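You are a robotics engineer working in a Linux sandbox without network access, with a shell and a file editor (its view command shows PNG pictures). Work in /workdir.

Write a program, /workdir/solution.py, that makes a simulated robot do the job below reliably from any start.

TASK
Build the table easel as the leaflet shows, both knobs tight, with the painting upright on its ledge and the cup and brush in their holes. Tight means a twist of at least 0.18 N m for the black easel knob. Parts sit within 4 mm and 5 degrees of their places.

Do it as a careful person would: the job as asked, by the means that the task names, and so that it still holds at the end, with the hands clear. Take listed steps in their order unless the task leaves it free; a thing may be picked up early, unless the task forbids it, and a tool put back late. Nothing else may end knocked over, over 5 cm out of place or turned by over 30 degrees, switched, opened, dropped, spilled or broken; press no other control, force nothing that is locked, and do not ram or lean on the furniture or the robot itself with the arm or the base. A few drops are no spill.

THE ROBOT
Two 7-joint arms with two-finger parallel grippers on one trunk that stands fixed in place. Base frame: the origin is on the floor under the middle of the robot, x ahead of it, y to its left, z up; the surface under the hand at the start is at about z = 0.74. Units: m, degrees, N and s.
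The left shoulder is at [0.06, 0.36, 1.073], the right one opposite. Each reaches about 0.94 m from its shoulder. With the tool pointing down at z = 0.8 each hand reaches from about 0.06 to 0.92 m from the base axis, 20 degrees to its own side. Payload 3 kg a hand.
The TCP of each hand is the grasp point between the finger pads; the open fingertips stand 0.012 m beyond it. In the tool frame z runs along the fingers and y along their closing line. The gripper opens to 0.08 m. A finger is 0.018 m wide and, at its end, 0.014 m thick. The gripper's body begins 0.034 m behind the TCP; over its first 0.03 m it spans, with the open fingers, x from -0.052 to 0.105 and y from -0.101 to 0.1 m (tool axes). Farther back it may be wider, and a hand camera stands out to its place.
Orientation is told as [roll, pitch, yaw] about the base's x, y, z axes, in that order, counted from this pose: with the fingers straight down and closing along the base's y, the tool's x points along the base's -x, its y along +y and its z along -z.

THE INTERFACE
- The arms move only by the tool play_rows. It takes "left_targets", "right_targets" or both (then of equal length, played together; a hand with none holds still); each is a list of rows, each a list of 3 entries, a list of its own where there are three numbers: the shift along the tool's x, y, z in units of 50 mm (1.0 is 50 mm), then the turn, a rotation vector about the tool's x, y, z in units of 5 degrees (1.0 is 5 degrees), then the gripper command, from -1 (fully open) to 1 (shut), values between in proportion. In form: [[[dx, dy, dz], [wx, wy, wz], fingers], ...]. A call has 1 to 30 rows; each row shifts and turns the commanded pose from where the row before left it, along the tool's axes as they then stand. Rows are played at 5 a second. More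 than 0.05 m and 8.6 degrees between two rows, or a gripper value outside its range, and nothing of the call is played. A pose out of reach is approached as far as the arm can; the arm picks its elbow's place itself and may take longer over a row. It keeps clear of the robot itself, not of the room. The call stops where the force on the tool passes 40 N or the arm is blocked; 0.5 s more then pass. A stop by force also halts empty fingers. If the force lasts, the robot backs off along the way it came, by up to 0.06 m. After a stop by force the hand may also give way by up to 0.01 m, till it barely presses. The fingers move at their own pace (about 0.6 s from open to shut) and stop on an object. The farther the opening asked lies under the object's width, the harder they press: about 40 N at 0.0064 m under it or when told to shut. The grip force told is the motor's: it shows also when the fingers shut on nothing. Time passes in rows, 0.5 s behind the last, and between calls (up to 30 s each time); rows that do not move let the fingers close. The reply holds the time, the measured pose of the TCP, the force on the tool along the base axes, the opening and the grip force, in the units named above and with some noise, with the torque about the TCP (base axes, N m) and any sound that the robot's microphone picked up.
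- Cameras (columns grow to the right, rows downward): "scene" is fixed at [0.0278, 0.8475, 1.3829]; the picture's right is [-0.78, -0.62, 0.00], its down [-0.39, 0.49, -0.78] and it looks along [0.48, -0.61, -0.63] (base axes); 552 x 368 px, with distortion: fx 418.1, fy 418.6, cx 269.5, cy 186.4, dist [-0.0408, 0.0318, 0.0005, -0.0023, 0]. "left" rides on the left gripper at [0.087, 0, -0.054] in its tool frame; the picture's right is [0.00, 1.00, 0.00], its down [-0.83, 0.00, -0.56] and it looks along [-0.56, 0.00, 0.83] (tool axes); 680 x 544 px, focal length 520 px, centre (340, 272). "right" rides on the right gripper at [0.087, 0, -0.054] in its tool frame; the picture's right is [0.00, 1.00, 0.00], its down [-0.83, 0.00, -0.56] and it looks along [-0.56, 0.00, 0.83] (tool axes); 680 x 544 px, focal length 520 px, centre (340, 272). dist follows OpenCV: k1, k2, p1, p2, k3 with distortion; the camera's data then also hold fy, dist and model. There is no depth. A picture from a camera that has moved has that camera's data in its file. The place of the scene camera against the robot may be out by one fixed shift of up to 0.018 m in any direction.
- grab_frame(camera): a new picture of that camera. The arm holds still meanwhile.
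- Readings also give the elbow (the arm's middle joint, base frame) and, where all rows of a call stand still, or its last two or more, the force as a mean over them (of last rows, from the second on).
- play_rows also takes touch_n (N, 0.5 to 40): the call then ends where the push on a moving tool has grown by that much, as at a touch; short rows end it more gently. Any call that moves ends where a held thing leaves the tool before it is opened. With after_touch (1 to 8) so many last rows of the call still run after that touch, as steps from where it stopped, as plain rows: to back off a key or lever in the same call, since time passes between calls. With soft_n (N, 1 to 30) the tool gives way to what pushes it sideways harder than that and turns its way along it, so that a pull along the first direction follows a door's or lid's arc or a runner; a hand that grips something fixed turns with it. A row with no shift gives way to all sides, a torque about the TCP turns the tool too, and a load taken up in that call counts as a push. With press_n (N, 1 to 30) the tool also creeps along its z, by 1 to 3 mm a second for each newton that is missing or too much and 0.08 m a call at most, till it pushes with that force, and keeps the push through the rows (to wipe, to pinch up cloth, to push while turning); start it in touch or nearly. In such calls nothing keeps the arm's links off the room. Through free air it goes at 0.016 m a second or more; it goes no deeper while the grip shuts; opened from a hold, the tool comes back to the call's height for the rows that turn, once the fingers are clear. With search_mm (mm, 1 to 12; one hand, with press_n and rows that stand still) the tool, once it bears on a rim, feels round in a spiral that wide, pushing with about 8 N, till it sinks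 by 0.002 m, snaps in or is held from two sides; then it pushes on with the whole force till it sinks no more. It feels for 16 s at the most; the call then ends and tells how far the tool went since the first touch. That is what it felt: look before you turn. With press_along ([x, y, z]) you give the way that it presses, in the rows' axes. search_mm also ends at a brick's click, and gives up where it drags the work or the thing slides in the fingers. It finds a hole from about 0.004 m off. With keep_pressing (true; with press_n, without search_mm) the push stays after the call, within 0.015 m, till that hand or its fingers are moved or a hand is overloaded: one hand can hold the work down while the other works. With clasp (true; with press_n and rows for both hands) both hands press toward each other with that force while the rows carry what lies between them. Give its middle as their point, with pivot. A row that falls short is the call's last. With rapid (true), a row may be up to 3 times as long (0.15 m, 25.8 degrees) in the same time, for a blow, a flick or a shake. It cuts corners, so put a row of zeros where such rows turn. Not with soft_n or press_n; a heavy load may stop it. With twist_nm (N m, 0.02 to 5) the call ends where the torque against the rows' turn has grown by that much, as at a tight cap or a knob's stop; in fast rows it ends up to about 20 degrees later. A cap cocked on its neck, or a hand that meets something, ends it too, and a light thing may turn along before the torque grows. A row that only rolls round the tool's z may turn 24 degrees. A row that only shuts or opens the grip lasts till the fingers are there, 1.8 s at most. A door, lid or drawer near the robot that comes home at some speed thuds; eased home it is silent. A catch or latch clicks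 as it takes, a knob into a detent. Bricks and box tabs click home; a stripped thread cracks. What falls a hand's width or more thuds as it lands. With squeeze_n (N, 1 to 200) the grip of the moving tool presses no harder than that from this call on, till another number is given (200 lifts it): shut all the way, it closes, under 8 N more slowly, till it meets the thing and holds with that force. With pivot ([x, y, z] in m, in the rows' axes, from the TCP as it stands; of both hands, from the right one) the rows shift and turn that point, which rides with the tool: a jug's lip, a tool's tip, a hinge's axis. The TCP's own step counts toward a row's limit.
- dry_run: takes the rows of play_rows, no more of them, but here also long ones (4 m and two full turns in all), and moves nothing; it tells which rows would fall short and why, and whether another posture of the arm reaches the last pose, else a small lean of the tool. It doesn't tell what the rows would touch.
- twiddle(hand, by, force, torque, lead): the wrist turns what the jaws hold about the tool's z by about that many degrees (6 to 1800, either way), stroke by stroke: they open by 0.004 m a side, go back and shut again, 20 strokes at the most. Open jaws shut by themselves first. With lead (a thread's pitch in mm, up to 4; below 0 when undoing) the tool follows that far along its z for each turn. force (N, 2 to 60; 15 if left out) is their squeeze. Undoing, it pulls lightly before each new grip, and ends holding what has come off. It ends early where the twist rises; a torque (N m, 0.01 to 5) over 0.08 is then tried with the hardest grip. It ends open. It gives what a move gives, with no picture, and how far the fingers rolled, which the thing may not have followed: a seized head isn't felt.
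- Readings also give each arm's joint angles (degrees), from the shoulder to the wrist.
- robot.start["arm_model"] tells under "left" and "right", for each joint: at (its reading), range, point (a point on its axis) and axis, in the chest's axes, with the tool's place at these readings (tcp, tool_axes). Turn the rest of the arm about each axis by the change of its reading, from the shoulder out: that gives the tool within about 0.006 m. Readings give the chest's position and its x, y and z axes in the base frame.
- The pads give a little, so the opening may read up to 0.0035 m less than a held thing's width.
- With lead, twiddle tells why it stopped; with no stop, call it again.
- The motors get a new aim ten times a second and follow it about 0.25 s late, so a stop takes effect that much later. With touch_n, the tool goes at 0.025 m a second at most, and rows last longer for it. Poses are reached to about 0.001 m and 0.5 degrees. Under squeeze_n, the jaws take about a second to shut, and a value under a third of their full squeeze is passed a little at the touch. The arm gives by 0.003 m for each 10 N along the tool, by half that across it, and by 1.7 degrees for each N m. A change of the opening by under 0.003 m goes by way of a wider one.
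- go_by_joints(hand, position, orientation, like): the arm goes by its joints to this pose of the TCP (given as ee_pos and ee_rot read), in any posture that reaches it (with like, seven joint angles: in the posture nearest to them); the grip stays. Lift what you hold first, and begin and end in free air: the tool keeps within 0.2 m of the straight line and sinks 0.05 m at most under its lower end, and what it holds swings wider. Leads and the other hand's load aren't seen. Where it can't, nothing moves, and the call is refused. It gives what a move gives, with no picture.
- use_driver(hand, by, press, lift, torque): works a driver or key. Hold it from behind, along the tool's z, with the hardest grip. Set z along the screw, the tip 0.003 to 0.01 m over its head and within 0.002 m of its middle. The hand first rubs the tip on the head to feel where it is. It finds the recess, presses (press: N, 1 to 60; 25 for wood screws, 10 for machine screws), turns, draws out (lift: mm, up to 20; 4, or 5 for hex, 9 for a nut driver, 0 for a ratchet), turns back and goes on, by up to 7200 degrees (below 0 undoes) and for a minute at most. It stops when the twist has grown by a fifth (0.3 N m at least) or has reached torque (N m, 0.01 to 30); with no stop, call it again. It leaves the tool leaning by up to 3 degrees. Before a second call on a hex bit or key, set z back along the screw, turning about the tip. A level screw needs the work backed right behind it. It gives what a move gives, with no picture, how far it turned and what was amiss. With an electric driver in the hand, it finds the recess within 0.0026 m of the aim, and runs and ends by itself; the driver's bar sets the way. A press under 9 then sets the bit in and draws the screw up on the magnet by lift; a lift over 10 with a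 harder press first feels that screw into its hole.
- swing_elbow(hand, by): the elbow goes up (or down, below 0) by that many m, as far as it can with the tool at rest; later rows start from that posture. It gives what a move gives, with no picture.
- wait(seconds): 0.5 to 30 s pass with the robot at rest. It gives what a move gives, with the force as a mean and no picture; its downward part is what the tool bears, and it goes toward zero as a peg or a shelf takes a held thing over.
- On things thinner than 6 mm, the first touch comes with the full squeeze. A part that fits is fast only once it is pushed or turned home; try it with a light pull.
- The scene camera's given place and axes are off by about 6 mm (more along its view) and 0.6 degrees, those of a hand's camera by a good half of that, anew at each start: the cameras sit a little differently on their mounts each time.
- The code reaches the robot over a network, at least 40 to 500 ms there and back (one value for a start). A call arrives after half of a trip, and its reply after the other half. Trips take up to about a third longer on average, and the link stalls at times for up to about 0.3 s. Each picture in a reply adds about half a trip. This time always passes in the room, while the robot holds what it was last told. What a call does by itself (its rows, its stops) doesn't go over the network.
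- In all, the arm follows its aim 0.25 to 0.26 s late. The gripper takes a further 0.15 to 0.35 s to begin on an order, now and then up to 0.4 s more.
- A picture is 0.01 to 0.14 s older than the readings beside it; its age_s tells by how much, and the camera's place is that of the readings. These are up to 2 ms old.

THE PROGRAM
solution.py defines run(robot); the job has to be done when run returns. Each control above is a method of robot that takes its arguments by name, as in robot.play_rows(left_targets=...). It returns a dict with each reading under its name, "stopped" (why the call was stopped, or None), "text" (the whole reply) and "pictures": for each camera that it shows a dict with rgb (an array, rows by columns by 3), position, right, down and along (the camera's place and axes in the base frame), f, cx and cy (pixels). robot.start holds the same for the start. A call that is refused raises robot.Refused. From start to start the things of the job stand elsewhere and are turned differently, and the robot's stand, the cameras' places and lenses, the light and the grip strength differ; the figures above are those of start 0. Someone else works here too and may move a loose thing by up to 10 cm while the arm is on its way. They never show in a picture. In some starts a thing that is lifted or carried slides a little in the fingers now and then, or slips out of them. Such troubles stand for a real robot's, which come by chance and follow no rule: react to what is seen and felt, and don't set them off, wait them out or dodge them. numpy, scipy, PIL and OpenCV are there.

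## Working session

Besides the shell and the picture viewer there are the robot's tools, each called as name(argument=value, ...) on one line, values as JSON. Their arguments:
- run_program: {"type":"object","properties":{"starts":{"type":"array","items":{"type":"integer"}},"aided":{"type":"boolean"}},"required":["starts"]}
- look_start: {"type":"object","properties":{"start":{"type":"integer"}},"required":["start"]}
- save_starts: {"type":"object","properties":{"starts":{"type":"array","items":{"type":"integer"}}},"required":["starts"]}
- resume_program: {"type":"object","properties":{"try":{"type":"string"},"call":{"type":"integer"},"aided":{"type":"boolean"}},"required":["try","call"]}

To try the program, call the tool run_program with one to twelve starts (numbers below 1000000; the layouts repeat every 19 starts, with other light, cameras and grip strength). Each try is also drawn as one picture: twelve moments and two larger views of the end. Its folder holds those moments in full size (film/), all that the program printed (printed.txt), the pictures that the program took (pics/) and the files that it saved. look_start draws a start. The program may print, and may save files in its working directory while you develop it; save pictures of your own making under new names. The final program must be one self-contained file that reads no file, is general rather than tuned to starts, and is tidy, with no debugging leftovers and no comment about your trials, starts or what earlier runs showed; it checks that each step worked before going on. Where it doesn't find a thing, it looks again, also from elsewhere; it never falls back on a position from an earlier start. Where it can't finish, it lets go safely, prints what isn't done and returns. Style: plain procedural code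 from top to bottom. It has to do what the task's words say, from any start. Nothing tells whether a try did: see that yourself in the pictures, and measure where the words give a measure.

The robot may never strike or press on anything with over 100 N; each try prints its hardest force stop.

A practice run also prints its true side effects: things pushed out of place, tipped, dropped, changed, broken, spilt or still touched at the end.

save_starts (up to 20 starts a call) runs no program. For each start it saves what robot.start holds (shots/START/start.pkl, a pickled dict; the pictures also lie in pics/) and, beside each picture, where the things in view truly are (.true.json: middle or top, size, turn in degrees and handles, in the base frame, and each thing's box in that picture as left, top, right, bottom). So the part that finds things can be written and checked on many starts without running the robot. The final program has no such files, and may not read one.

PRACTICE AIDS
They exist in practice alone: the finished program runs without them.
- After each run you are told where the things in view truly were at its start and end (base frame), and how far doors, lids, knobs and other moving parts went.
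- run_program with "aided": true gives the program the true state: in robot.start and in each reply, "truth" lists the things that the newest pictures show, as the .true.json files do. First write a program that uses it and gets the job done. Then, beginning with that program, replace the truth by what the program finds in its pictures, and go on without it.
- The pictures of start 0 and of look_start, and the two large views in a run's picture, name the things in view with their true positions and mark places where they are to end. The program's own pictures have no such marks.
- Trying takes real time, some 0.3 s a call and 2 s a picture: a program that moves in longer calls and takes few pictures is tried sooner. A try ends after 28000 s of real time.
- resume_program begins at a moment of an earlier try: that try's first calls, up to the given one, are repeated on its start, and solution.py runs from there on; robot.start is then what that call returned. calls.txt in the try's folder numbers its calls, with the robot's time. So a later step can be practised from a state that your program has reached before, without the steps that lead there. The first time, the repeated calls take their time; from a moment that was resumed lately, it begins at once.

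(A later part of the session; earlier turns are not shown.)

```bash
cd /workdir; cat src/40_motion.py src/50_find.py
```

```text
# ---------------------------------------------------------------- moving

def call(name, **arguments):
    """Gives the robot an order, and notices when a held part has left the fingers."""
    reply = getattr(state["robot"], name)(**arguments)
    state["read"].update(reply)
    note_call(name, arguments, reply)  #DBG
    for hand, (part, _) in list(state["held"].items()):
        gone = hand + "_targets" in arguments and "left the tool" in (reply["stopped"] or "")
        if state["grip"][hand] == 1 and (gone or opening(hand) < 0.6 * state["bite"][hand]):
            state["aim"].update({moved: tool(moved) for moved in HANDS if reply.get("stopped") and moved + "_targets" in arguments})
            if state["placing"]:
                state["poses"][state["placing"]] = load_pose(hand)
            else:
                state["poses"][part] = shifted(load_pose(hand), -Z)
                state["missing"].add(part)
            del state["held"][hand]
            raise RuntimeError(f"the {kind_of(part)} slipped out of the fingers")
    return reply


def tool(hand):
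    return tool_pose(state["read"], hand)


def load_pose(hand):
    return tool(hand) @ state["held"][hand][1]


def opening(hand):
    return state["read"][hand + "_grip_width"]


def joints(hand):
    return np.array(state["read"][hand + "_joint angles"], float)


def posed(position, spin=0.0, lean=(0, 0, 0)):
    """A tool pose: fingers down, spun about the vertical, then leaned by a rotation vector (degrees)."""
    return frame(position, turn(lean, 1) @ turn(Z, spin) @ DOWN)


def spin_and_lean(pose):
    lean = align(-Z, pose[:3, 2])
    return yaw_of(lean.T @ -pose[:3, 0]), np.degrees(Rotation.from_matrix(lean).as_rotvec())


def line(hand, start, end, step=0.048, angle=8.2):
    """Poses from start (left out) to end; the tool spins the way round that the wrist allows."""
    (spin0, lean0), (spin1, lean1) = spin_and_lean(start), spin_and_lean(end)
    spin = wrist_roll(hand, end)[0] - wrist_roll(hand, start)[0]
    spin = wrap(spin1 - spin0) if abs(spin) > 340 else spin
    shift = end[:3, 3] - start[:3, 3]
    at = lambda t: posed(start[:3, 3] + t * shift, spin0 + t * spin, lean0 + t * (lean1 - lean0))
    rate = max(100 * gap(at(t), at(t + 0.01))[1] for t in (0, 0.5, 0.99))
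    count = int(np.ceil(max(np.linalg.norm(shift) / step, rate / angle, 1e-6)))
    return [at(t) for t in np.arange(1, count + 1) / count]


def rows_to(hand, poses):
    rows = []
    for before, after in zip([state["aim"][hand]] + poses, poses):
        step = inverse(before) @ after
        rows.append([(step[:3, 3] / 0.05).tolist(), (np.degrees(turn_between(np.eye(4), step)) / 5).tolist(), state["grip"][hand]])
    return rows


def play(hand, poses, **options):
    """Plays a list of poses; returns why the arm stopped early, or None."""
    for first in range(0, len(poses), 30):
        part = poses[first:first + 30]
        reply = call("play_rows", **{hand + "_targets": rows_to(hand, part)}, **options)
        if reply["stopped"]:
            state["aim"][hand] = aim_after_stop(hand, [state["aim"][hand]] + part, reply["stopped"])
            return reply["stopped"]
        if "out of reach" in reply["text"] and (gap(tool(hand), part[-1])[0] > 0.005 or gap(tool(hand), part[-1])[1] > 2):
            state["aim"][hand] = tool(hand)
            raise RuntimeError(f"the {hand} arm fell short")
        state["aim"][hand] = part[-1]
    return None


def aim_after_stop(hand, poses, reason):
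    if "on the row's line" not in reason:
        return tool(hand)
    nearest = min(poses, key=lambda pose: gap(pose, tool(hand))[0])
    way = unit(poses[-1][:3, 3] - poses[0][:3, 3])
    return shifted(nearest, way * (way @ (tool(hand)[:3, 3] - nearest[:3, 3])))


def move(hand, end, step=0.048, angle=8.2, **options):
    return play(hand, line(hand, state["aim"][hand], end, step, angle), **options)


def routes(hand, end):
    """Clear ways to a pose, each a list of poses: up, across and down, with a step aside at either end if need be.
    A load is carried as low as may be."""
    start = state["aim"][hand]
    lowest, pinch = max(start[2, 3], end[2, 3]), min(0, room_along(hand, [start])[0] - MM)
    asides = [0.09 * turn(Z, angle)[0] + 0.01 * Z for angle in (90, -90, 0, 180, 45, -45, 135, -135)]
    rises, narrow = [0, 0.03, 0.07, 0.12, 0.18, 0.25, 0.33, *-np.arange(0.06, abs(start - end)[2, 3], 0.06)], []
    for first, last in [(0, 0)] + [pair for aside in asides for pair in ((aside, 0), (0, aside))]:
        feet, best = [shifted(start, first), shifted(end, last)], (0, None)
        for rise in sorted(rises) if hand in state["held"] else rises:
            corners = [start, feet[0], *[shifted(foot, Z * max(0, lowest + rise - foot[2, 3])) for foot in feet], feet[1], end]
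            legs = [(a, b) for a, b in zip(corners, corners[1:]) if max(gap(a, b)) > 1e-5] or [(start, end)]
            poses = np.array([pose for a, b in legs for pose in line(hand, a, b, 0.02, 8)])
            from_ends = np.min([np.linalg.norm(poses[:, :3, 3] - pose[:3, 3], axis=1) for pose in (start, end)], axis=0)
            room = room_along(hand, poses) - pinch * (from_ends < 0.05)
            room = (room + np.where(room > 0, 0.01 * np.clip(1 - from_ends / 0.15, 0, 1), 0)).min()
            if room > best[0]:
                best = room, [pose for a, b in legs for pose in line(hand, a, b)]
            if room > 0.01:
                yield best[1]
                break
        else:
            if best[0] > 0:
                narrow.append(best)
    yield from (way for _, way in sorted(narrow, key=lambda option: -option[0]))


def in_reach(hand, poses):
    some = poses[::-len(poses) // 30][::-1]
    reply = state["robot"].dry_run(**{hand + "_targets": rows_to(hand, some)})
    note_dry(hand, reply)  #DBG
    return "fall short" not in reply["text"]


def raise_elbow(hand):
    """The elbow sags as the hand goes about; where the forearm has room, this takes it back up."""
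    angles = np.array([joints(hand), postures(hand, tool(hand)[None])[0][0]])
    sag = np.diff(arm_chain(hand, angles)[0][:, 3, 2])[0]
    if sag > 0.008 and link_room(hand, angles, bodies_of(parts_now()) + arm_bodies(other(hand)), 0.05)[0].min() > 0.03:
        call("swing_elbow", hand=hand, by=float(sag))
        print("    swing %.0f -> %.0f" % (sag / MM, (arm_chain(hand, np.array([angles[1], joints(hand)]))[0][:, 3, 2] @ (1, -1)) / MM), p6(inverse(state["aim"][hand]) @ tool(hand)))  #DBG


def go(hand, end, tries=3):
    """Goes to a pose by a clear way that the arm can follow; tells whether there was one."""
    distance, angle = gap(tool(hand), state["aim"][hand])
    if distance > 5 * MM or angle > 2:
        print("    RESYNC", hand, distance, angle)  #DBG
        state["aim"][hand] = tool(hand)
    raise_elbow(hand)
    for way in itertools.islice(routes(hand, end), tries):
        if in_reach(hand, way):
            if play(hand, way) or np.linalg.norm(state["read"][hand + "_wrist_force"]) > 12:
                raise RuntimeError(f"the {hand} hand was stopped on its way")
            return True
    return False


def reach(hand, end):
    """Goes to a pose, if need be by way of the hand's parking place and with the other hand out of the way; tells whether it could."""
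    if go(hand, end, 8):
        return True
    checkpoint("detour", hand=hand, end=end)  #DBG
    if other(hand) not in state["held"]:
        park(other(hand))
    if go(hand, end, 4):
        return True
    park(hand)
    return go(hand, end, 17)


def travel(hand, end):
    if not reach(hand, end):
        checkpoint("no way", hand=hand, end=end)  #DBG
        raise RuntimeError(f"there is no clear way for the {hand} hand")


def park(hand):
    """Takes a hand out of the other's way, and its arm back to the posture that the plans count on."""
    spot = parked(hand)
    if gap(spot, state["aim"][hand])[0] > 0.01 and not go(hand, spot, 17):
        checkpoint("no way", hand=hand, end=spot)  #DBG
        raise RuntimeError(f"there is no clear way back for the {hand} hand")
    if np.abs(joints(hand) - state["home"][hand]).max() > 15:
        call("go_by_joints", hand=hand, position=spot[:3, 3].tolist(), orientation=[0.0, 0.0, 0.0], like=state["home"][hand].tolist())
        state["aim"][hand] = spot


def settle(hand, goal, within, points=np.zeros((1, 3))):
    """Brings some points that ride with the tool to where a goal pose has them; a single move misses by a millimetre or two."""
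    for _ in range(5):
        now, aim = tool(hand), state["aim"][hand]
        misses, twist = apply(goal, points) - apply(now, points), turn_between(now, goal)
        miss, askew = misses.mean(0), np.linalg.norm(twist) > np.radians(0.8)
        if np.linalg.norm(misses, axis=1).max() < within and not askew:
            return
        gain = 1.0 if np.linalg.norm(miss) > 3 * MM or np.linalg.norm(twist) > np.radians(1.5) else 0.6
        twist *= askew or np.linalg.norm(misses - miss, axis=1).max() > 0.7 * within
        pivot = frame(apply(aim, points).mean(0))
        move(hand, pivot @ small_move(gain * np.r_[miss, twist]) @ inverse(pivot) @ aim, 0.006, 2)


def feel(hand, by, force, step=0.7 * MM):
    """Moves slowly until the push has grown by force; tells whether it has."""
    return nudge(hand, by, step, touch_n=force) is not None


def press(hand, poses, way, force, **options):
    """Plays poses while the tool keeps pushing along a way."""
    along = state["aim"][hand][:3, :3].T @ way
    call("play_rows", **{hand + "_targets": rows_to(hand, poses)}, press_n=force, press_along=along.tolist(), **options)
    state["aim"][hand] = tool(hand)


def nudge(hand, by, step=0.02, **options):
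    return move(hand, shifted(state["aim"][hand], by), step, **options)


def spun(hand, degrees):
    """The hand's aim, turned about the vertical through its load."""
    about = frame(load_pose(hand)[:3, 3])
    return about @ frame(rotation=turn(Z, degrees)) @ inverse(about) @ state["aim"][hand]


def set_grip(hand, width, then=()):
    state["grip"][hand] = float(np.clip(1 - width / 0.04, -1, 1))
    return play(hand, [state["aim"][hand], *then])


def look(hand):
    picture = call("grab_frame", camera=hand)["pictures"][hand]
    view = blank_view(hand, given_pose(picture) @ inverse(state["bracket"][hand]), opening(hand), arm_bodies(other(hand)))
    view["rgb"] = np.asarray(picture["rgb"], np.uint8)
    view["light"] = light_of(view["rgb"])
    keep_view(view)  #DBG
    return view


def eye_pose(hand, target, distance, heading, tilt, roll=0.0):
    """The tool pose whose camera looks at a point, tilted from straight down toward a heading and rolled about its view."""
    bracket = state["bracket"][hand]
    rotation = turn(Z, heading) @ turn(Y, np.degrees(np.arccos(bracket[2, 2])) - tilt) @ DOWN @ turn(bracket[:3, 2], roll)
    return frame(target - rotation @ (bracket[:3, 3] + distance * bracket[:3, 2]), rotation)


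def start_up(robot):
    state.update(robot=robot, read=dict(robot.start), mount={hand: np.eye(4) for hand in HANDS}, grip={hand: -1.0 for hand in HANDS})
    state.update(poses={}, held={}, bite={}, missing=set(), tried={}, tight=set(), placing=None)
    state.update(margin=4 * MM, table=0.74, lens=robot.start["pictures"])
    state["aim"] = {hand: tool(hand) for hand in HANDS}
    state["bracket"] = {hand: inverse(tool(hand)) @ given_pose(robot.start["pictures"][hand]) for hand in HANDS}

    chest = frame(robot.start["chest position"], np.array(robot.start["chest axes"]).T)
    state["arm"] = {}
    for hand in HANDS:
        model = robot.start["arm_model"][hand]
        axes = Rotation.from_matrix(np.array(model["tool_axes"]).T).as_matrix()
        state["arm"][hand] = {"at": np.array(model["at"]), "range": np.array(model["range"]), "point": apply(chest, model["point"]),
                              "axis": unit(np.array(model["axis"]) @ chest[:3, :3].T), "tool": chest @ frame(model["tcp"], axes)}
    state["home"] = {hand: postures(hand, parked(hand)[None])[0][0] for hand in HANDS}


# ---------------------------------------------------------------- finding things

def rest(colours, rotation=None, level=0.5, turns=2, body=None, loose=(0.5, 0.5), support=6, tries=1):
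    """How a kind of thing lies about: its colours, its attitude, the share of its height at which it is matched,
    how many ways round its outline looks the same, how many of its pieces count, and how far it may be tipped."""
    return {"colours": colours.split(), "rotation": np.eye(3) if rotation is None else rotation, "level": level,
            "turns": turns, "body": body, "loose": loose, "support": support * MM, "tries": tries}


RESTS = {
    "base": [rest("pale", level=0.9, support=0, loose=(0.05, 0.05))],
    "small_tray": [rest("grey black red", level=0.3, support=0, turns=4, body=1, loose=(0.1, 0.1))],
    "long_tray": [rest("grey black dark pale", level=0.3, support=0, turns=4, body=1, loose=(0.1, 0.1))],
    "leaflet": [rest("white pale dark black grey", level=0, support=0, body=1, tries=10)],
    "ledge": [rest("dark", level=0.4, support=9, loose=(4, 2))],
    "rail": [rest("dark", level=0.8, support=8, turns=1, loose=(12, 2))],
    "upright": [rest("pale", turn(Y, -90), level=0.9, support=12, body=4)],
    "slat": [rest("pale", level=0.7, turns=1)],
    "painting": [rest("paint white", tries=3)],
    "brace": [rest("dark", body=1)],
    "peg": [rest("red", turn(Y, 90), body=1)],
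    "brush": [rest("purple", level=0.4, turns=0, body=1, loose=(1, 1))],
    "cup": [rest("teal", level=0.7, support=4, turns=0, loose=(3, 3))],
    "knob": [rest(colour, level=0.7, support=4, turns=0, loose=(10, 10), tries=8) for colour in ("dim", "black")],
}

# The attitudes in which a part can come to rest after a fall, or be stood for a new grip.
FALLEN = {
    "upright": [np.eye(3)] + [turn(Y, -90) @ turn(Z, angle) for angle in (0, 90, 180, 270)],
    "brace": [turn(Y, 90), turn(Y, -90)],
    "peg": [turn(Y, 90), np.eye(3)],
    "ledge": [turn(X, angle) for angle in (0, -90, 90, 180)],
    "slat": [turn(X, 90)],
    "rail": [np.eye(3), turn(X, 90), turn(Y, 90)],
    "knob": [turn(X, angle) for angle in (0, 90, 180)],
    "painting": [turn(X, 90), turn(X, -90)],
    "brush": [turn(Y, 90)],
    "cup": [turn(X, angle) for angle in (0, 90, 180)],
}


def to_cells(points):
    return (points[..., :2] - MAP_CORNER)[..., ::-1] / CELL


def outline_mask(points, size, offset=(0, 0)):
    mask = np.zeros(size, np.uint8)
    cv2.fillConvexPoly(mask, cv2.convexHull(np.round(16 * (points + offset)).astype(np.int32)), 1, shift=4)
    return mask


def table_top(views):
    """Which cells of the map are table."""
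    green = (colour_map(views, ["table"], state["table"]) > 0.9).astype(np.uint8)
    green = cv2.morphologyEx(green, cv2.MORPH_OPEN, np.ones((7, 7), np.uint8))
    patches = cv2.findContours(green, cv2.RETR_EXTERNAL, cv2.CHAIN_APPROX_SIMPLE)[0]
    patches = [patch for patch in patches if cv2.contourArea(patch) > 1500]
    return outline_mask(cv2.boxPoints(cv2.minAreaRect(np.vstack(patches))), green.shape)


def inland(points):
    """How far points are from the table's edge; 0 for those beyond it."""
    columns, rows = np.moveaxis(np.round(np.clip(to_cells(points), 0, np.array(MAP_SIZE) - 1)).astype(int), -1, 0)
    return CELL * cv2.distanceTransform(np.pad(state["top"][1:-1, 1:-1], 1), cv2.DIST_L2, 3)[rows, columns]


def guesses(kind, lying, views, allowed):
    """The best matches of a thing's outline with the map of its colours, as (score, pose)."""
    corners = SHAPES[kind]["corners"] @ lying["rotation"].T
    body = np.vstack([piece["corners"] for piece in SHAPES[kind]["solids"][:lying["body"]]]) @ lying["rotation"].T
    middle = (body.min(0) + body.max(0)) / 2 * (1, 1, 0) + corners[:, 2].min() * Z
    floor = state["table"] + lying["support"]
    plan = colour_map(views, lying["colours"], floor + lying["level"] * np.ptp(corners[:, 2]))
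    rows, columns = np.nonzero(allowed)
    radius = int(np.linalg.norm((body - middle)[:, :2], axis=1).max() / CELL) + 7
    yaws = [0] if lying["turns"] == 0 else np.arange(0, 180, np.clip(200 / radius, 3, 12))
    top, left = max(0, rows.min() - 10), max(0, columns.min() - 10)
    plan = (plan * allowed)[top:rows.max() + 10, left:columns.max() + 10]
    best, best_yaw = np.full_like(plan, -1), np.zeros_like(plan)
    for yaw in yaws:
        inside = outline_mask(((body - middle) @ turn(Z, yaw).T)[:, 1::-1] / CELL, (2 * radius + 1,) * 2, (radius, radius))
        around = cv2.dilate(inside, cv2.getStructuringElement(cv2.MORPH_ELLIPSE, (11, 11))) - cv2.dilate(inside, np.ones((3, 3), np.uint8))
        score = cv2.filter2D(plan, -1, (inside / inside.sum() - 0.8 * around / around.sum()).astype(np.float32), borderType=cv2.BORDER_CONSTANT)
        best_yaw[score > best] = yaw
        best = np.maximum(best, score)
    found = []
    for _ in range(lying["tries"]):
        row, column = np.unravel_index(best.argmax(), best.shape)
        pose = frame((*MAP_CORNER + CELL * np.array([row + top, column + left]), floor), turn(Z, float(best_yaw[row, column])))
        for quarter in range(max(1, lying["turns"])):
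            found.append((best[row, column], pose @ frame(rotation=turn(Z, 360 * quarter / max(1, lying["turns"]))) @ frame(-middle, lying["rotation"])))
        cv2.circle(best, (int(column), int(row)), max(12, radius // 6), -1, -1)
    return found


def pivot_of(kind, pose):
    """The middle of a thing, with the axes turned about the vertical as the thing is."""
    flat = [axis for axis in pose[:3, :3].T if abs(axis[2]) < 0.75]
    extent = np.ptp(SHAPES[kind]["corners"] @ pose[:3, :3].T @ np.array(flat).T, axis=0)
    return frame(apply(pose, SHAPES[kind]["middle"]), turn(Z, yaw_of(flat[extent.argmax()])))


def refined(kind, pose, views, spread, others, play=False):
    move, quality = fit([(kind, pose)], views, pivot_of(kind, pose), spread, others, play=play)
    return move @ pose, quality


def free_cells(without, on_trays):
    """The table's cells that no known thing covers, other than the trays if it may be on them."""
    allowed = state["top"].copy()
    for kind, pose in parts_now(without):
        if not (on_trays and "tray" in kind):
            allowed[outline_mask(to_cells(apply(pose, SHAPES[kind]["corners"])), allowed.shape) > 0] = 0
    return allowed


def credit(name, pose):
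    """A match counts for less where the thing was already sought in vain."""
    middle = apply(pose, SHAPES[kind_of(name)]["middle"])
    return 0.85 ** sum(np.linalg.norm(middle - spot) < 0.015 for spot in state["tried"].get(name, []))


def flower_share(pose, views):
    """How much more paint the views show on the painting's front than on its back."""
    points = apply(pose, np.array([(x, 0, z) for x in np.linspace(-45, 45, 7) for z in np.linspace(30, 140, 7)]) * MM)
    balance = 0.0
    for view in views:
        pixels, local = project(view, points)
        pixels = pixels[in_picture(view, pixels, local)].astype(int)
        facing = unit(points.mean(0) - camera_of(view)[:3, 3]) @ pose[:3, 1]
        balance += facing * colour_shares(view)["paint"][pixels[:, 1], pixels[:, 0]].sum(dtype=float)
    return balance


def search(name, views, within=None):
    """Looks for a thing that lies about as usual, on the table or within an outline; returns its pose and how well it matches."""
    kind = kind_of(name)
    without = [name, *state["missing"]] + [part for part in state["poses"] if name == "base" and part in PLACES]
    others = [part for part in parts_now(without) if "tray" not in part[0]]
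    allowed = free_cells(without, RESTS[kind][0]["support"] > 0)
    if within is not None:
        allowed &= outline_mask(to_cells(within), allowed.shape)
    results = [(None, 0.0)]
    holder = [(0.5, state["poses"]["small_tray"] @ PAINTING_HOLDER @ frame(rotation=turn(Z, angle))) for angle in (0, 180) if kind == "painting"]
    for lying in RESTS[kind] if allowed.any() else []:
        spread = spread_of([3, 3, 4 if lying["support"] else 0.5], [*lying["loose"], 2.5])
        for score, pose in guesses(kind, lying, views, allowed) + holder:
            if score > 0.1 and inland(apply(pose, SHAPES[kind]["middle"])) > 0 and (kind != "painting" or flower_share(pose, views) >= 0):
                pose, quality = refined(kind, pose, views, spread, others)
                results.append((pose, quality * score ** 0.5 * credit(name, pose)))
    return max(results, key=lambda result: result[1])
```

```bash
cd /workdir; cat src/20_kit.py; sed -n '/^def pushes/,$p' src/60_plan.py; cat dev/ed.py dev/r.sh dev/build.py
```

```text
# ---------------------------------------------------------------- the kit
# Axes of every part as it sits in the easel: x to the right, y to the back, z up.

def tray(width, depth, holders):
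    """An open tray; holders are (x, y, width, depth, height)."""
    x, y = width / 2, depth / 2
    rims = [box(-x, x, -y, 4 - y, 0, 10), box(-x, x, y - 4, y, 0, 10), box(-x, 4 - x, -y, y, 0, 10), box(x - 4, x, -y, y, 0, 10)]
    blocks = [box(u - w / 2, u + w / 2, v - d / 2, v + d / 2, 6, 6 + h) for u, v, w, d, h in holders]
    return shape([box(-x, x, -y, y, 0, 6)] + rims + blocks, spacing=5)


SHAPES = {
    "small_tray": tray(290, 330, [(x, y, 16, 16, 12) for x in (-85, -5) for y in (-5, 40, 85)] + [(x, 135, 14, 14, 20) for x in (-77, -13)]
                       + [(x, 20, 19, 38, 11) for x in (70, 115)] + [(100, 125, 17, 17, 20)] + [(x, -61, 14, 19, 3) for x in (-96, 6)]),
    "long_tray": tray(290, 280, [(0, y, 240, 8, 6) for y in (-55, 55)]),
    "leaflet": shape([box(-210, 210, 0, 30, -1, 0, sharp=False), prism([(0, 0), (200, 0), (165, 300)], 0, -210, 210)], spacing=8),
    "base": shape([box(-118, 118, -88, 88, 0, 26)],
                  lines=[edge for x in (-85, 85) for edge in rectangle(x, 22, 26, 20.8, 24.8) + rectangle(x, 57, 26, 11, 31)],
                  rings=[((-95, -62, 26), Z, 4.35), ((80, -58, 26), Z, 20.8)], spacing=4),
    "upright": shape([box(-10, 4, -12, 12, 0, 198), box(4, 10, -12, 12, 0, 73), box(4, 10, -12, -3.65, 73, 198),
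                      box(4, 10, 3.65, 12, 73, 198), cylinder(2.6, 198, 217, -2)],
                     rings=[((x, 0, 56), X, 3.4) for x in (-10, 10)], rods=[(199, 215, 2.6, 2.6, -2)], spacing=2.5),
    "brace": shape([prism([(0, 0), (45, 0), (45, 8), (11, 33), (0, 33)], 0, -5, 5), box(-5, 5, 7.5, 37.5, -14, 0)], spacing=1.5),
    "peg": shape([cylinder(7, -22, 0), cylinder(3, 0, 20)], rings=[((0, 0, -22), Z, 6.5), ((0, 0, 0), Z, 6.8), ((0, 0, 20), Z, 2.2)],
                 rods=[(-20, -1, 7, 7, 0), (1, 18.5, 3, 3, 0)]),
    "ledge": shape([box(-112, 112, -46, -13, 0, 13), box(-74, 74, -13, 13, 0, 13), box(-112, -96, -13, 13, 0, 13),
                    box(96, 112, -13, 13, 0, 13), box(-112, 112, 13, 21, 0, 34), box(-112, 112, -46, -40, 13, 21)], spacing=3),
    "slat": shape([box(-80, 80, -3, 3, 0, 39)], spacing=2.5),
    "rail": shape([box(-104, 104, -14, 14, 0, 12)], rings=[((x, 0, z), Z, 4) for x in (-87, 87) for z in (0, 12)], spacing=2.5),
    "stud": shape([cylinder(2.6, 198, 217, -2)], rings=[((-2, 0, 217), Z, 2)], rods=[(199, 216, 2.6, 2.6, -2)] * 2),
    "knob": shape([cylinder(13.5, 3.3, 14), cylinder(8.5, 0, 3.3)], rods=[(4, 12.5, 13.7, 13.7, 0), (0.3, 3, 8.5, 8.5, 0)],
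                  rings=[((0, 0, z), Z, r) for z, r in ((14, 12.9), (14, 3), (3.3, 13.4), (0, 8.5), (0, 3))]),
    "painting": shape([box(-52.5, 52.5, -2, 2, 0, 150)], spacing=2.5),
    "cup": shape([cylinder(20, 0, 34)], rings=[((0, 0, 0), Z, 20), ((0, 0, 34), Z, 20), ((0, 0, 34), Z, 17)], rods=[(1, 33, 20, 20, 0)]),
    "brush": shape([cylinder(4, 0, 105.5), solid([(*point, z) for point in circle(4, 12) for z in (105.5, 137)] + [(0, 0, 154)])],
                   rings=[((0, 0, z), Z, r) for z, r in ((0, 3), (105.5, 4), (128.5, 4))], rods=[(1, 136, 4, 4, 0), (139, 152, 3.8, 0.8, 0)]),
}


PAINTING_HOLDER = frame_mm(-45, 135, 6)
HOLES = [(-85, 22, 17), (85, 22, 17), (-85, 57, 17), (85, 57, 17), (-95, -62, 6), (80, -58, 23)]
MORTISE = 20
FOOT = 26 - MORTISE
PEG_LEVEL = FOOT + 56
SHELF = PEG_LEVEL + 7 + 13
TOP = FOOT + 198
ENDS = np.array([(-87, 0, 0), (87, 0, 0)]) * MM


def place(pose, entry, on=(), way=-Z, drop=0, hover=None, tips=0):
    """A part's place on the base: its pose, how far before that it enters, the uprights that guide it, which way
    it goes in, how far it may slide by itself, where it waits first, and how far it tips forward when let go."""
    return {"pose": pose, "entry": entry * MM, "on": ["upright " + side for side in on], "way": way, "drop": drop * MM,
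            "hover": (-12 * way if hover is None else np.array(hover)) * MM, "tips": frame(rotation=turn(X, tips))}


# The leaflet's steps, in their order.
PLACES = {
    "upright left": place(frame_mm(-85, 22, FOOT), MORTISE),
    "upright right": place(frame_mm(85, 22, FOOT, turn(Z, 180)), MORTISE),
    "brace left": place(frame_mm(-85, 34.5, 26), 14, hover=(0, 5, 10)),
    "brace right": place(frame_mm(85, 34.5, 26), 14, hover=(0, 5, 10)),
    "peg left": place(frame_mm(-95, 22, PEG_LEVEL, turn(Y, 90)), 20, ["left"], X),
    "peg right": place(frame_mm(95, 22, PEG_LEVEL, turn(Y, -90)), 20, ["right"], -X),
    "ledge placed": place(frame_mm(0, 22, SHELF - 13), TOP - SHELF + 13, HANDS, drop=42, hover=(0, 0, 31), tips=3),
    "slat low": place(frame_mm(0, 22, SHELF), TOP - SHELF, HANDS, drop=42),
    "slat middle": place(frame_mm(0, 22, SHELF + 39), TOP - SHELF - 39, HANDS, drop=54),
    "slat high": place(frame_mm(0, 22, SHELF + 78), TOP - SHELF - 78, HANDS, drop=12),
    "rail placed": place(frame_mm(0, 22, TOP), 19, HANDS),
    "knob left": place(frame_mm(-87, 22, TOP + 12), 7, ["left"], hover=(0, 0, 18)),
    "knob right": place(frame_mm(87, 22, TOP + 12), 7, ["right"], hover=(0, 0, 18)),
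    "painting placed": place(frame_mm(0, -14, SHELF - 2, turn(X, -4)), 11, way=unit(np.array([0, -2, -3])), hover=(0, 0, 12), tips=-5),
    "brush placed": place(frame_mm(-95, -62, 6), 20),
    "cup placed": place(frame_mm(80, -58, 16), 10),
}
def pushes():
    """Straight pushes through the base's middle with both fingers on one edge.

    Gives the hand, its pose at the edge, the shift, and the small things that have to make way.
    """
    base, bodies = state["poses"]["base"], bodies_of(parts_now(easel_names() + small_things()))
    riders = bodies_of(parts_named(set(easel_names()) - {"base"}))
    skin = apply(base, SHAPES["base"]["skin"])
    for (side, half), skew in itertools.product(zip((0, 90, 180, 270), (0.118, 0.088) * 2), (0, 10, -10, 19, -19)):
        way = base[:3, :3] @ turn(Z, side + skew) @ X
        length = free_run("base", bodies, way, 0.085, 7 * MM, 4.5 * CELL)
        edge = base[:3, 3] - way * (half + 0.009) / np.cos(np.radians(skew)) + 0.026 * Z
        for reach in sorted({min(length, 0.03), min(length, 0.045), min(length, 0.065), length}) if length > 0.014 else ():
            options = []
            for hand, spin in itertools.product(HANDS, (0, 180)):
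                start = posed(edge, yaw_of(base[:3, 0]) + side + spin)
                poses = np.array([shifted(start, way * along + Z * rise) for along in (-0.008, reach / 2, reach) for rise in (0, 0.06)])
                room = np.min([finger_room(poses, 0.08, bodies) + 4 * MM, palm_room(poses, bodies + riders),
                               arm_room(hand, poses, bodies + riders, spine_parked(other(hand)))])
                options.append((room, hand, start))
            room, hand, start = max(options, key=lambda option: option[0])
            swept = np.vstack([points + share * reach * way for points in (skin, apply(shifted(start, -0.008 * way), finger_points(0.08))) for share in (0, 0.5, 1)])
            if room > 6 * MM:
                yield hand, start, reach * way, [name for name in small_things() if distances(bodies_of(parts_named([name])), swept, 0.01, False).min() < 5 * MM]


def best_push():
    """The push that makes the most room round the base for the least effort, or None if none is needed."""
    base, tall = state["poses"]["base"], bodies_of(parts_now(easel_names()))
    behind = apply(base, np.array([(x, 130, 130) for x in (-150, 150)]) * MM)
    effort = lambda push: 20 * max(0, np.linalg.norm(push[2]) - 0.045) + 0.7 * len(push[3])
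    least, best = awkwardness(base) - 1.2, None
    options = pushes() if least > 0 else []
    for push in sorted(options, key=lambda push: effort(push) - 30 * distances(tall, behind + push[2], 0.1).sum())[:25]:
        cost = effort(push) + (awkwardness(shifted(base, push[2])) if effort(push) < least else 0)
        if cost < least:
            least, best = cost - 0.3, push
    return best


def sub(f,a,b,cnt=1):
    f='/workdir/src/'+[x for x in __import__('os').listdir('/workdir/src') if x.startswith(f)][0] if len(f)==2 else f
    s=open(f).read(); assert a in s,(f,a); open(f,'w').write(s.replace(a,b) if cnt==0 else s.replace(a,b,cnt))
def redef(f,name,new):
    """replace top-level def `name` by new text"""
    import re
    f='/workdir/src/'+[x for x in __import__('os').listdir('/workdir/src') if x.startswith(f)][0]
    s=open(f).read(); a=s.index('\ndef %s('%name)+1
    m=re.search(r'\n\n\n|\n*\Z',s[a:]); b=a+m.start()
    open(f,'w').write(s[:a]+new.strip('\n')+s[b:] if new.strip() else s[:a]+s[b:].lstrip('\n'))
#!/bin/bash
# r.sh RUN CALL first last
cd /workdir; printf "RESUME=('/workdir/runs/%s/c%04d.pkl',%s,%s)\n" $1 $2 $3 $4 > dev/x_res.py; python3 dev/build.py dev/x_a.py dev/x_res.py ${5:-dev/x_r.py}
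import sys,glob,re
def text(extra=None,final=False):
    s=''.join(open(f).read() for f in sorted(glob.glob('/workdir/src/*.py')))
    if final: s=''.join(l for l in s.splitlines(True) if '#DBG' not in l).replace('  #FINAL','')
    else: s=re.sub(r'while (.*):  #FINAL','while False:',s)
    if extra: s+='\n\n'+''.join(open(e).read()+'\n' for e in extra)
    return s
if __name__=='__main__':
    a=sys.argv[1:]
    if a==['final']: open('/workdir/solution.py','w').write(text(final=True))
    else: open('/workdir/solution.py','w').write(text(['/workdir/dev/dbg.py']+a))
```

```bash
cd /workdir; grep -n -A70 "plan.*ledge" runs/050_start94/dev.txt | cut -c1-220 | head -120
```

```text
218:  plan 2.1 ledge left [  0.  -43.   26.5 180.    0.  180. ]  drop 0
219-    last look 0.66 [0.17 0.19 0.08]
220-    pick ledge width 5.5 [-0.32 -0.51 -0.23 -0.25  0.33 -0.26] dz 0.0 9.75 0.0
221-    RESYNC left 0.00533118631434948 0.3952662917179533
222-    ERR ledge placed [ 0.8 -0.1  1.4] [-2.5  2.3  0.5] [-1.4  1.7  0.5]
223-    view 90 22 doubt 1.32
224-    view 91 21 doubt 0.68
225-    view 92 20 doubt 0.54
226-    anchor 90 0.90 0.87 [-1.34  1.16 -0.1 ] [-1.87  0.92 -0.47 -0.35 -0.36 -0.04]
227-    anchor 91 0.90 0.93 [-1.34  1.16 -0.1 ] [-1.39  1.21 -1.04 -0.29 -0.46 -0.05]
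228-    anchor 92 0.90 0.90 [-1.34  1.16 -0.1 ] [-1.39  1.65 -0.81 -0.24 -0.53 -0.  ]
229-    anchor 93 0.90 0.97 [-1.34  1.16 -0.1 ] [ 1.24 -0.55  0.94 -0.01 -0.22  0.18]
230-    refit upright left 0.97 [-0.5  -0.74  0.    0.1  -0.51  0.06]
231-    refit upright right 0.95 [-0.63 -0.18 -0.   -0.31  0.44  0.  ]
232-    load ledge 0.95 [ 2.66  0.26 -0.75  1.05 -0.48 -0.01] 448 436 436 78
233-    ERR ledge placed [-1.4 -0.3  1.3] [-0.6  1.2  0.5] [ 1.1 -0.2  0.5]
234-    hop [0. 0.] [ -1.83  20.86 201.92  -0.06  -2.53   0.17] F [-0.16  0.47 -1.4 ] T [-0.1   0.06 -0.04] w5.5 
235-    hop [0. 0.] [ -0.24  21.66 196.25   0.24  -2.43  -0.33] F [-0.12 -0.25  0.9 ] T [ 0.05 -0.17  0.01] w5.5 STOP
236-    slide [ -1.72  21.   195.88   0.24   0.57   0.27] F [-0.6  -0.42 -0.  ] T [-0.06  0.03  0.06] w5.5 STOP
237-    slide [ -2.32  21.59 196.2    0.04  -0.13   0.47] F [-0.16  0.16 -0.4 ] T [ 0.02  0.07 -0.01] w5.5 STOP
238-    slide [ -1.53  21.34 195.8    0.04  -0.13  -0.03] F [0.57 0.51 0.3 ] T [0.04 0.04 0.03] w5.5 STOP
239-    home [ -1.53  21.34 195.8    0.04  -0.13  -0.03] F [0.57 0.51 0.3 ] T [0.04 0.04 0.03] w5.5 STOP
240-    pushed 5 [ -0.97  21.24 194.7    0.34  -0.53   0.26] F [-0.31 -0.63  1.4 ] T [ 0.   -0.04  0.05] w5.5 
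241-    pushed 5 [ -1.35  21.43 194.2    0.34  -0.53   0.26] F [0.53 0.92 2.3 ] T [0.18 0.24 0.07] w5.5 
242-    pushed 8 [ -1.38  21.63 192.29   1.34  -2.23  -0.15] F [-1.68 -0.04  5.4 ] T [ 0.18 -0.22  0.13] w5.5 
243-    pushed 11 [ -2.64  21.11 192.24   2.44  -2.13  -0.36] F [-1.61 -0.86 11.1 ] T [0.39 0.03 0.14] w5.6 
244-ledge placed: the ledge does not go in
245-== call 541 trouble t=820 cpu=62 real=1525 rss=256
246-    RESYNC left 0.005508686784255757 0.24409245900782772
247-    ERR ledge placed [-2.2 -0.2  2. ] [-16.4   1.  -20.5] [ 0.2 -0.5  0.5]
248-    view 95 22 doubt 1.31
249-    view 96 21 doubt 0.68
250-    view 97 20 doubt 0.54
251-    anchor 95 0.69 0.68 [ 0.28 -0.67  0.22] [-1.87 -0.09  0.15 -0.   -0.39  0.03]
252-    anchor 96 0.69 0.71 [ 0.28 -0.67  0.22] [-1.27  0.78 -0.17 -0.13 -0.45  0.02]
253-    anchor 97 0.69 0.64 [ 0.28 -0.67  0.22] [-1.35  0.79 -0.01 -0.17 -0.34  0.01]
254-    anchor 98 0.69 1.00 [ 0.28 -0.67  0.22] [ 1.27 -0.3   0.71  0.06 -0.12 -0.02]
255-    refit upright left 0.60 [ -1.54  -0.5   -0.01   0.34  -2.45 -14.95]
256-    refit upright right 0.94 [-0.66 -0.18  0.   -0.57  0.22  0.11]
257-    load ledge 0.98 [ 1.07  0.39  0.48  0.73 -6.57 -0.07] 450 433 435 74
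258-    ERR ledge placed [-1.7  0.8  0.7] [-21.7   2.3 -20.6] [ 0.1 -0.2  0.5]
259-    RESYNC right 0.005393742321744543 0.578077371687175
260-ledge placed: the ledge slipped out of the fingers
261-== call 566 trouble t=846 cpu=64 real=1601 rss=256
262-ledge placed: the left hand was stopped on its way
263-== call 572 trouble t=861 cpu=66 real=1625 rss=256
264-ledge placed: the left hand was stopped on its way
265-== call 578 trouble t=873 cpu=68 real=1644 rss=256
266-    easel 0.29
267-ledge placed: the base is not where it was
268-== call 591 trouble t=894 cpu=68 real=1682 rss=256
269-    find base 0.40 [589.98 264.25 740.     0.    -0.02 161.45] [([0.589, 0.265, 0.753], 161.0, 0)] [102, 103, 104]
270-    watch 0.48 105
271-    view 105 124 doubt 0.32
272-    anchor 105 0.61 0.60 [-0.36  1.04 -0.03] [-0.07  0.19 -0.64 -0.59  0.58  0.05]
273-    TRUE ledge placed [ 2.12 -0.31 -6.  ] yaw 0.0 tilt 5 base err [-0.5  -0.47  0.42]
274-    seat 0.7 mm 2.6 deg 0.87 0.74 [ 0.98 -0.25 -0.11  0.97 -2.37 -0.09]
275-== call 607 done ledge placed t=923 cpu=72 real=1729 rss=256
276-    view 106 54 doubt 1.15
277-    view 107 53 doubt 0.39
278-    look_at slat 1 0.98 [ 0.08 -1.1   0.15  0.31  0.15  0.04]
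279-  plan 3.1 slat 1 left [-15.   0.  39. 180. -26. 180.]  drop 18
280-    last look 1.00 [-0.01 -0.3  -0.05]
281-    pick slat 1 width 5.1 [ 0.06 -0.44 -0.32 -0.    0.03  0.16] dz 0.0 9.75 0.0
282-    ERR slat low [-0.3  0.4  0.8] [  2.6   1.6 -18.6] [-3.5  0.5 -0.5]
283-    view 110 8 doubt 2.48
284-    view 111 7 doubt 0.89
285-    view 112 6 doubt 0.73
286-    anchor 110 0.66 0.70 [-1.64 -3.41 -0.16] [-1.2   0.11 -3.63  0.53  0.16 -0.25]
287-    anchor 111 0.66 0.68 [-1.64 -3.41 -0.16] [-1.36 -1.68 -1.27  0.18 -0.28 -0.2 ]
288-    anchor 112 0.66 0.62 [-1.64 -3.41 -0.16] [-1.34 -1.29 -1.13  0.04 -0.31 -0.4 ]
```

```bash
cd /workdir; cat dev/dbg.py | head -120; cat dev/x_q.py dev/x_r.py dev/x_a.py
```

```text
import pickle
import warnings; warnings.simplefilter("ignore")
np.set_printoptions(precision=2,suppress=True,linewidth=200)
def load(f):
    r=pickle.load(open(f,'rb')); h=[k for k in r['pictures'] if k!='scene'][0]
    return view_from(r['pictures'][h],h,r.get('opening',0.08))
def use_start(i):
    import types
    d=pickle.load(open('/workdir/shots/%d/start.pkl'%(i%19),'rb'))
    start_up(types.SimpleNamespace(start=d))
    return d
def draw(view,parts,others=(),z=2,crop=False,pad=25,size=None,fingers=False):
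    im=view['rgb'][...,::-1].astype(np.uint8)
    px=project(view,visible_edges(view,parts,others)[0])[0] if parts else np.zeros((0,2))
    x0=y0=0
    if crop and len(px):
        c=(px.min(0)+px.max(0))/2; s=int((px.max(0)-px.min(0)).max()+2*pad); s=min(s,680)
        x0,y0=int(c[0]-s/2),int(c[1]-s/2)
        im=cv2.warpAffine(im,np.float32([[1,0,-x0],[0,1,-y0]]),(s,s)); z=(size or 480)/s
    im=cv2.resize(im,None,fx=z,fy=z,interpolation=cv2.INTER_CUBIC)
    for p in px: cv2.circle(im,tuple(int(round(v*16)) for v in ((p-(x0,y0)+0.5)*z-0.5)),14,(255,255,0),-1,cv2.LINE_AA,4)
    if fingers:
        for pose,pieces,g in view['screens'][:2]+view['screens'][4:]:
            for pc in pieces:
                for a,b in pc['edges']:
                    q=(project(view,apply(pose,[a,b]))[0]-(x0,y0)+0.5)*z
                    cv2.line(im,tuple(q[0].astype(int).tolist()),tuple(q[1].astype(int).tolist()),(255,0,255),1)
    if crop: im=cv2.resize(im,(size or 480,size or 480))
    return np.ascontiguousarray(im[::-1,::-1])
def sheet(ims,cols,out):
    ims=list(ims)
    while len(ims)%cols: ims.append(ims[0]*0)
    cv2.imwrite(out,np.vstack([np.hstack(ims[i:i+cols]) for i in range(0,len(ims),cols)]))
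def p6(T):
    return np.r_[T[:3,3]*1000,Rotation.from_matrix(T[:3,:3]).as_euler('xyz',degrees=True)]
import ctypes,builtins
THREADS=[cv2.getNumThreads()]; cv2.setNumThreads(1)
    for _f in ('scipy_openblas_set_num_threads64_','scipy_openblas_set_num_threads','openblas_set_num_threads'):
        try: THREADS.append(getattr(ctypes.CDLL(_l),_f.replace('set','get'))()); getattr(ctypes.CDLL(_l),_f)(1)
        except Exception: pass
def quiet():
    def pr(*a,**k):
        if 'file' in k: return builtins.print(*a,**k)
        with open('dev.txt','a') as f: builtins.print(*a,**k,file=f)
        if a and str(a[0]).startswith(('Not done','The easel','Stopped','GAVE')): builtins.print(*a,**k)
    globals()['print']=pr
import time; DBG={'n':0,'v':0,'t0':time.time()}
def note_call(name,arguments,reply):
    DBG['n']+=1
    r=state['read']
    with open('log.txt','a') as f:
        a={k:(len(v) if k.endswith('targets') else v) for k,v in arguments.items()}
        f.write('%d %s %s -> %s\n'%(DBG['n'],name,a,reply.get('stopped')))
        for h in HANDS:
            if h+'_targets' in arguments or arguments.get('hand')==h:
                f.write('    %s %s F%s T%s w%.1f g%.0f q%s\n'%(h,np.array(r[h+'_ee_pos'])*1000,r[h+'_ee_rot'],r[h+'_wrist_force'],r[h+'_wrist_torque'],r[h+'_grip_width']*1000,r[h+'_gripper_force'],r[h+'_joint angles']) if 0 else '    %s %s %s F%s T%s w%.1f g%.0f q%s\n'%(h,np.array(r[h+'_ee_pos'])*1000,r[h+'_ee_rot'],r[h+'_wrist_force'],r[h+'_wrist_torque'],r[h+'_grip_width']*1000,r[h+'_gripper_force'],r[h+'_joint angles']))
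    with open('texts.txt','a') as f: f.write('## %d\n%s\n'%(DBG['n'],reply.get('text')))
def keep_view(view):
    DBG['v']+=1; view['id']=DBG['v']
    d={k:v for k,v in view.items() if k not in('rgb','light')}; d['rgb']=view['rgb'].astype(np.uint8); d['bracket']=state['bracket']; d['mount']=dict(state['mount']); d['call']=DBG['n']
    d['poses']=dict(state['poses']); d['held']=dict(state['held']); d['read']={k:v for k,v in state['read'].items() if k not in ('pictures','text','arm_model')}
    pickle.dump(d,open('v%03d.pkl'%DBG['v'],'wb'))
def loadv(f,mount=False):
    d=pickle.load(open(f,'rb')); d['light']=light_of(d['rgb']); state['bracket']=d['bracket']
    if mount: state['mount']=dict(d['mount'])
    d.setdefault('size',(680,544)); d.setdefault('screens',[(d['tool']@p,FINGER,1.5*MM) for p in finger_poses(d['opening'])])
    return d
def truth_of(i):
    import json
    th={}
    for c in ['scene','left','right']:
        for t in json.load(open(f'/workdir/shots/{i%19}/pics/000_{c}.true.json'))['things']: th[(t['name'],tuple(t['centre']))]=t
    names={'easel base':'base','easel upright':'upright','easel brace':'brace','red ledge peg':'peg','easel ledge':'ledge','easel slat':'slat','easel top rail':'rail','flower painting':'painting','teal dipper':'cup','purple brush':'brush','black easel knob':'knob'}
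    return [(names[t['name']],np.array(t['centre']),t['yaw'],t['tilt']) for t in th.values()]
def note_fit(views):
    for v in views:
        im=draw(v,parts_now(),z=1.5); cv2.imwrite('f%03d.jpg'%v['id'],im)
        pickle.dump({'given':v['given'],'poses':dict(state['poses']),'held':dict(state['held']),'parts':parts_now()},open('f%03d.pkl'%v['id'],'wb'))
def checkpoint(label,**extra):
    d={k:v for k,v in state.items() if k not in('robot',)}; d['read']={k:v for k,v in d['read'].items() if k!='pictures'}
    pickle.dump((d,DBG['n'],DBG['v'],extra),open('c%04d.pkl'%DBG['n'],'wb')); import time
    print('== call %d %s t=%.0f cpu=%.0f real=%.0f rss=%d'%(DBG['n'],label,state['read']['clock'],time.process_time(),time.time()-DBG['t0'],__import__('resource').getrusage(0).ru_maxrss//1000))
def restore(robot,f):
    d,DBG['n'],DBG['v'],extra=pickle.load(open(f,'rb')); state.update(bite={h:d['read'][h+'_grip_width'] for h in HANDS},missing=set(),margin=4*MM,tried={},tight=set(),placing=None); state.update(d); state['robot']=robot; state['home']={hand: postures(hand, parked(hand)[None])[0][0] for hand in HANDS}
    return extra
def status(tag,hand):
    r=state['read']; rel=inverse(state['poses']['base'])
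    print('   ',tag,p6(rel@tool(hand)@state['held'][hand][1]) if hand in state['held'] else '','F',rel[:3,:3]@r[hand+'_wrist_force'],'T',rel[:3,:3]@r[hand+'_wrist_torque'],'w%.1f'%(opening(hand)/MM),'STOP' if r.get('stopped') else '',*[l for l in r['text'].split('\n') if 'sound' in l or 'hear' in l or 'search' in l])
TN={'easel base':'base','easel upright':'upright','easel brace':'brace','red ledge peg':'peg','easel ledge':'ledge','easel slat':'slat','easel top rail':'rail','flower painting':'painting','teal dipper':'cup','purple brush':'brush','black easel knob':'knob'}
def true_state(goal):
    tr=state['read'].get('truth')
    if not tr: return
    tr=tr['things'] if isinstance(tr,dict) else tr
    b=[t for t in tr if t['name']=='easel base']
    B=frame(np.array(b[0]['centre'])-0.013*Z,turn(Z,b[0]['yaw'])) if b else state['poses']['base']
    want=apply(PLACES[goal]['pose'],SHAPES[kind_of(goal)]['middle'])
    c=[(np.linalg.norm(apply(inverse(B),t['centre'])-want),k) for k,t in enumerate(tr) if TN.get(t['name'])==kind_of(goal)]
    if c: t=tr[min(c)[1]]; print('    TRUE',goal,(apply(inverse(B),t['centre'])-want)*1000,'yaw',wrap(t['yaw']-yaw_of(B[:3,0])),'tilt',t['tilt'],'base err',p6(inverse(B)@state['poses']['base'])[[0,1,5]])
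def note_dry(hand,reply):
    DBG['n']+=1
    with open('log.txt','a') as f: f.write('%d dry %s %s\n'%(DBG['n'],hand,reply['text']))
    if 'short' in reply['text']: print('    DRY',DBG['n'],reply['text'][:170])
def tz(kind):
    tr=state['read'].get('truth') or []; tr=tr['things'] if isinstance(tr,dict) else tr
    return [(t['centre'],t['yaw'],t['tilt']) for t in tr if TN.get(t['name'])==kind]
def dev_skip(goal,skipped):
    print('GAVE UP',goal); skipped.append(goal); DBG['troubles']=[]
    for hand in list(state['held']): set_aside(hand)
    back_off()
def load_error(hand,goal,tr):
    B=state['poses']['base']; out=[]
    for kind,p in [(kind_of(goal),load_pose(hand))]+[(kind_of(g),state['poses'][g]) for g in PLACES[goal]['on'] or ['base']]:
        m=apply(p,SHAPES[kind]['middle']); c=[(m-t['centre'])@B[:3,:3]*1000 for t in tr if TN.get(t['name'])==kind]
        e=min(c,key=np.linalg.norm) if c else np.full(3,np.nan); out.append(e if np.linalg.norm(e)<40 else np.full(3,np.nan))
    return out
def true_load(hand,goal):
    tr=state['read'].get('truth') or []; tr=tr['things'] if isinstance(tr,dict) else tr
    if tr: print('    ERR',goal,*[e.round(1) for e in load_error(hand,goal,tr)])
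quiet()
def run(robot):
    restore(robot,RESUME[0])
    steps(list(PLACES)[RESUME[1]:RESUME[2]])
def steps(goals):
    for goal in goals:
        if not take_step(goal): print('GAVE UP',goal); return
```

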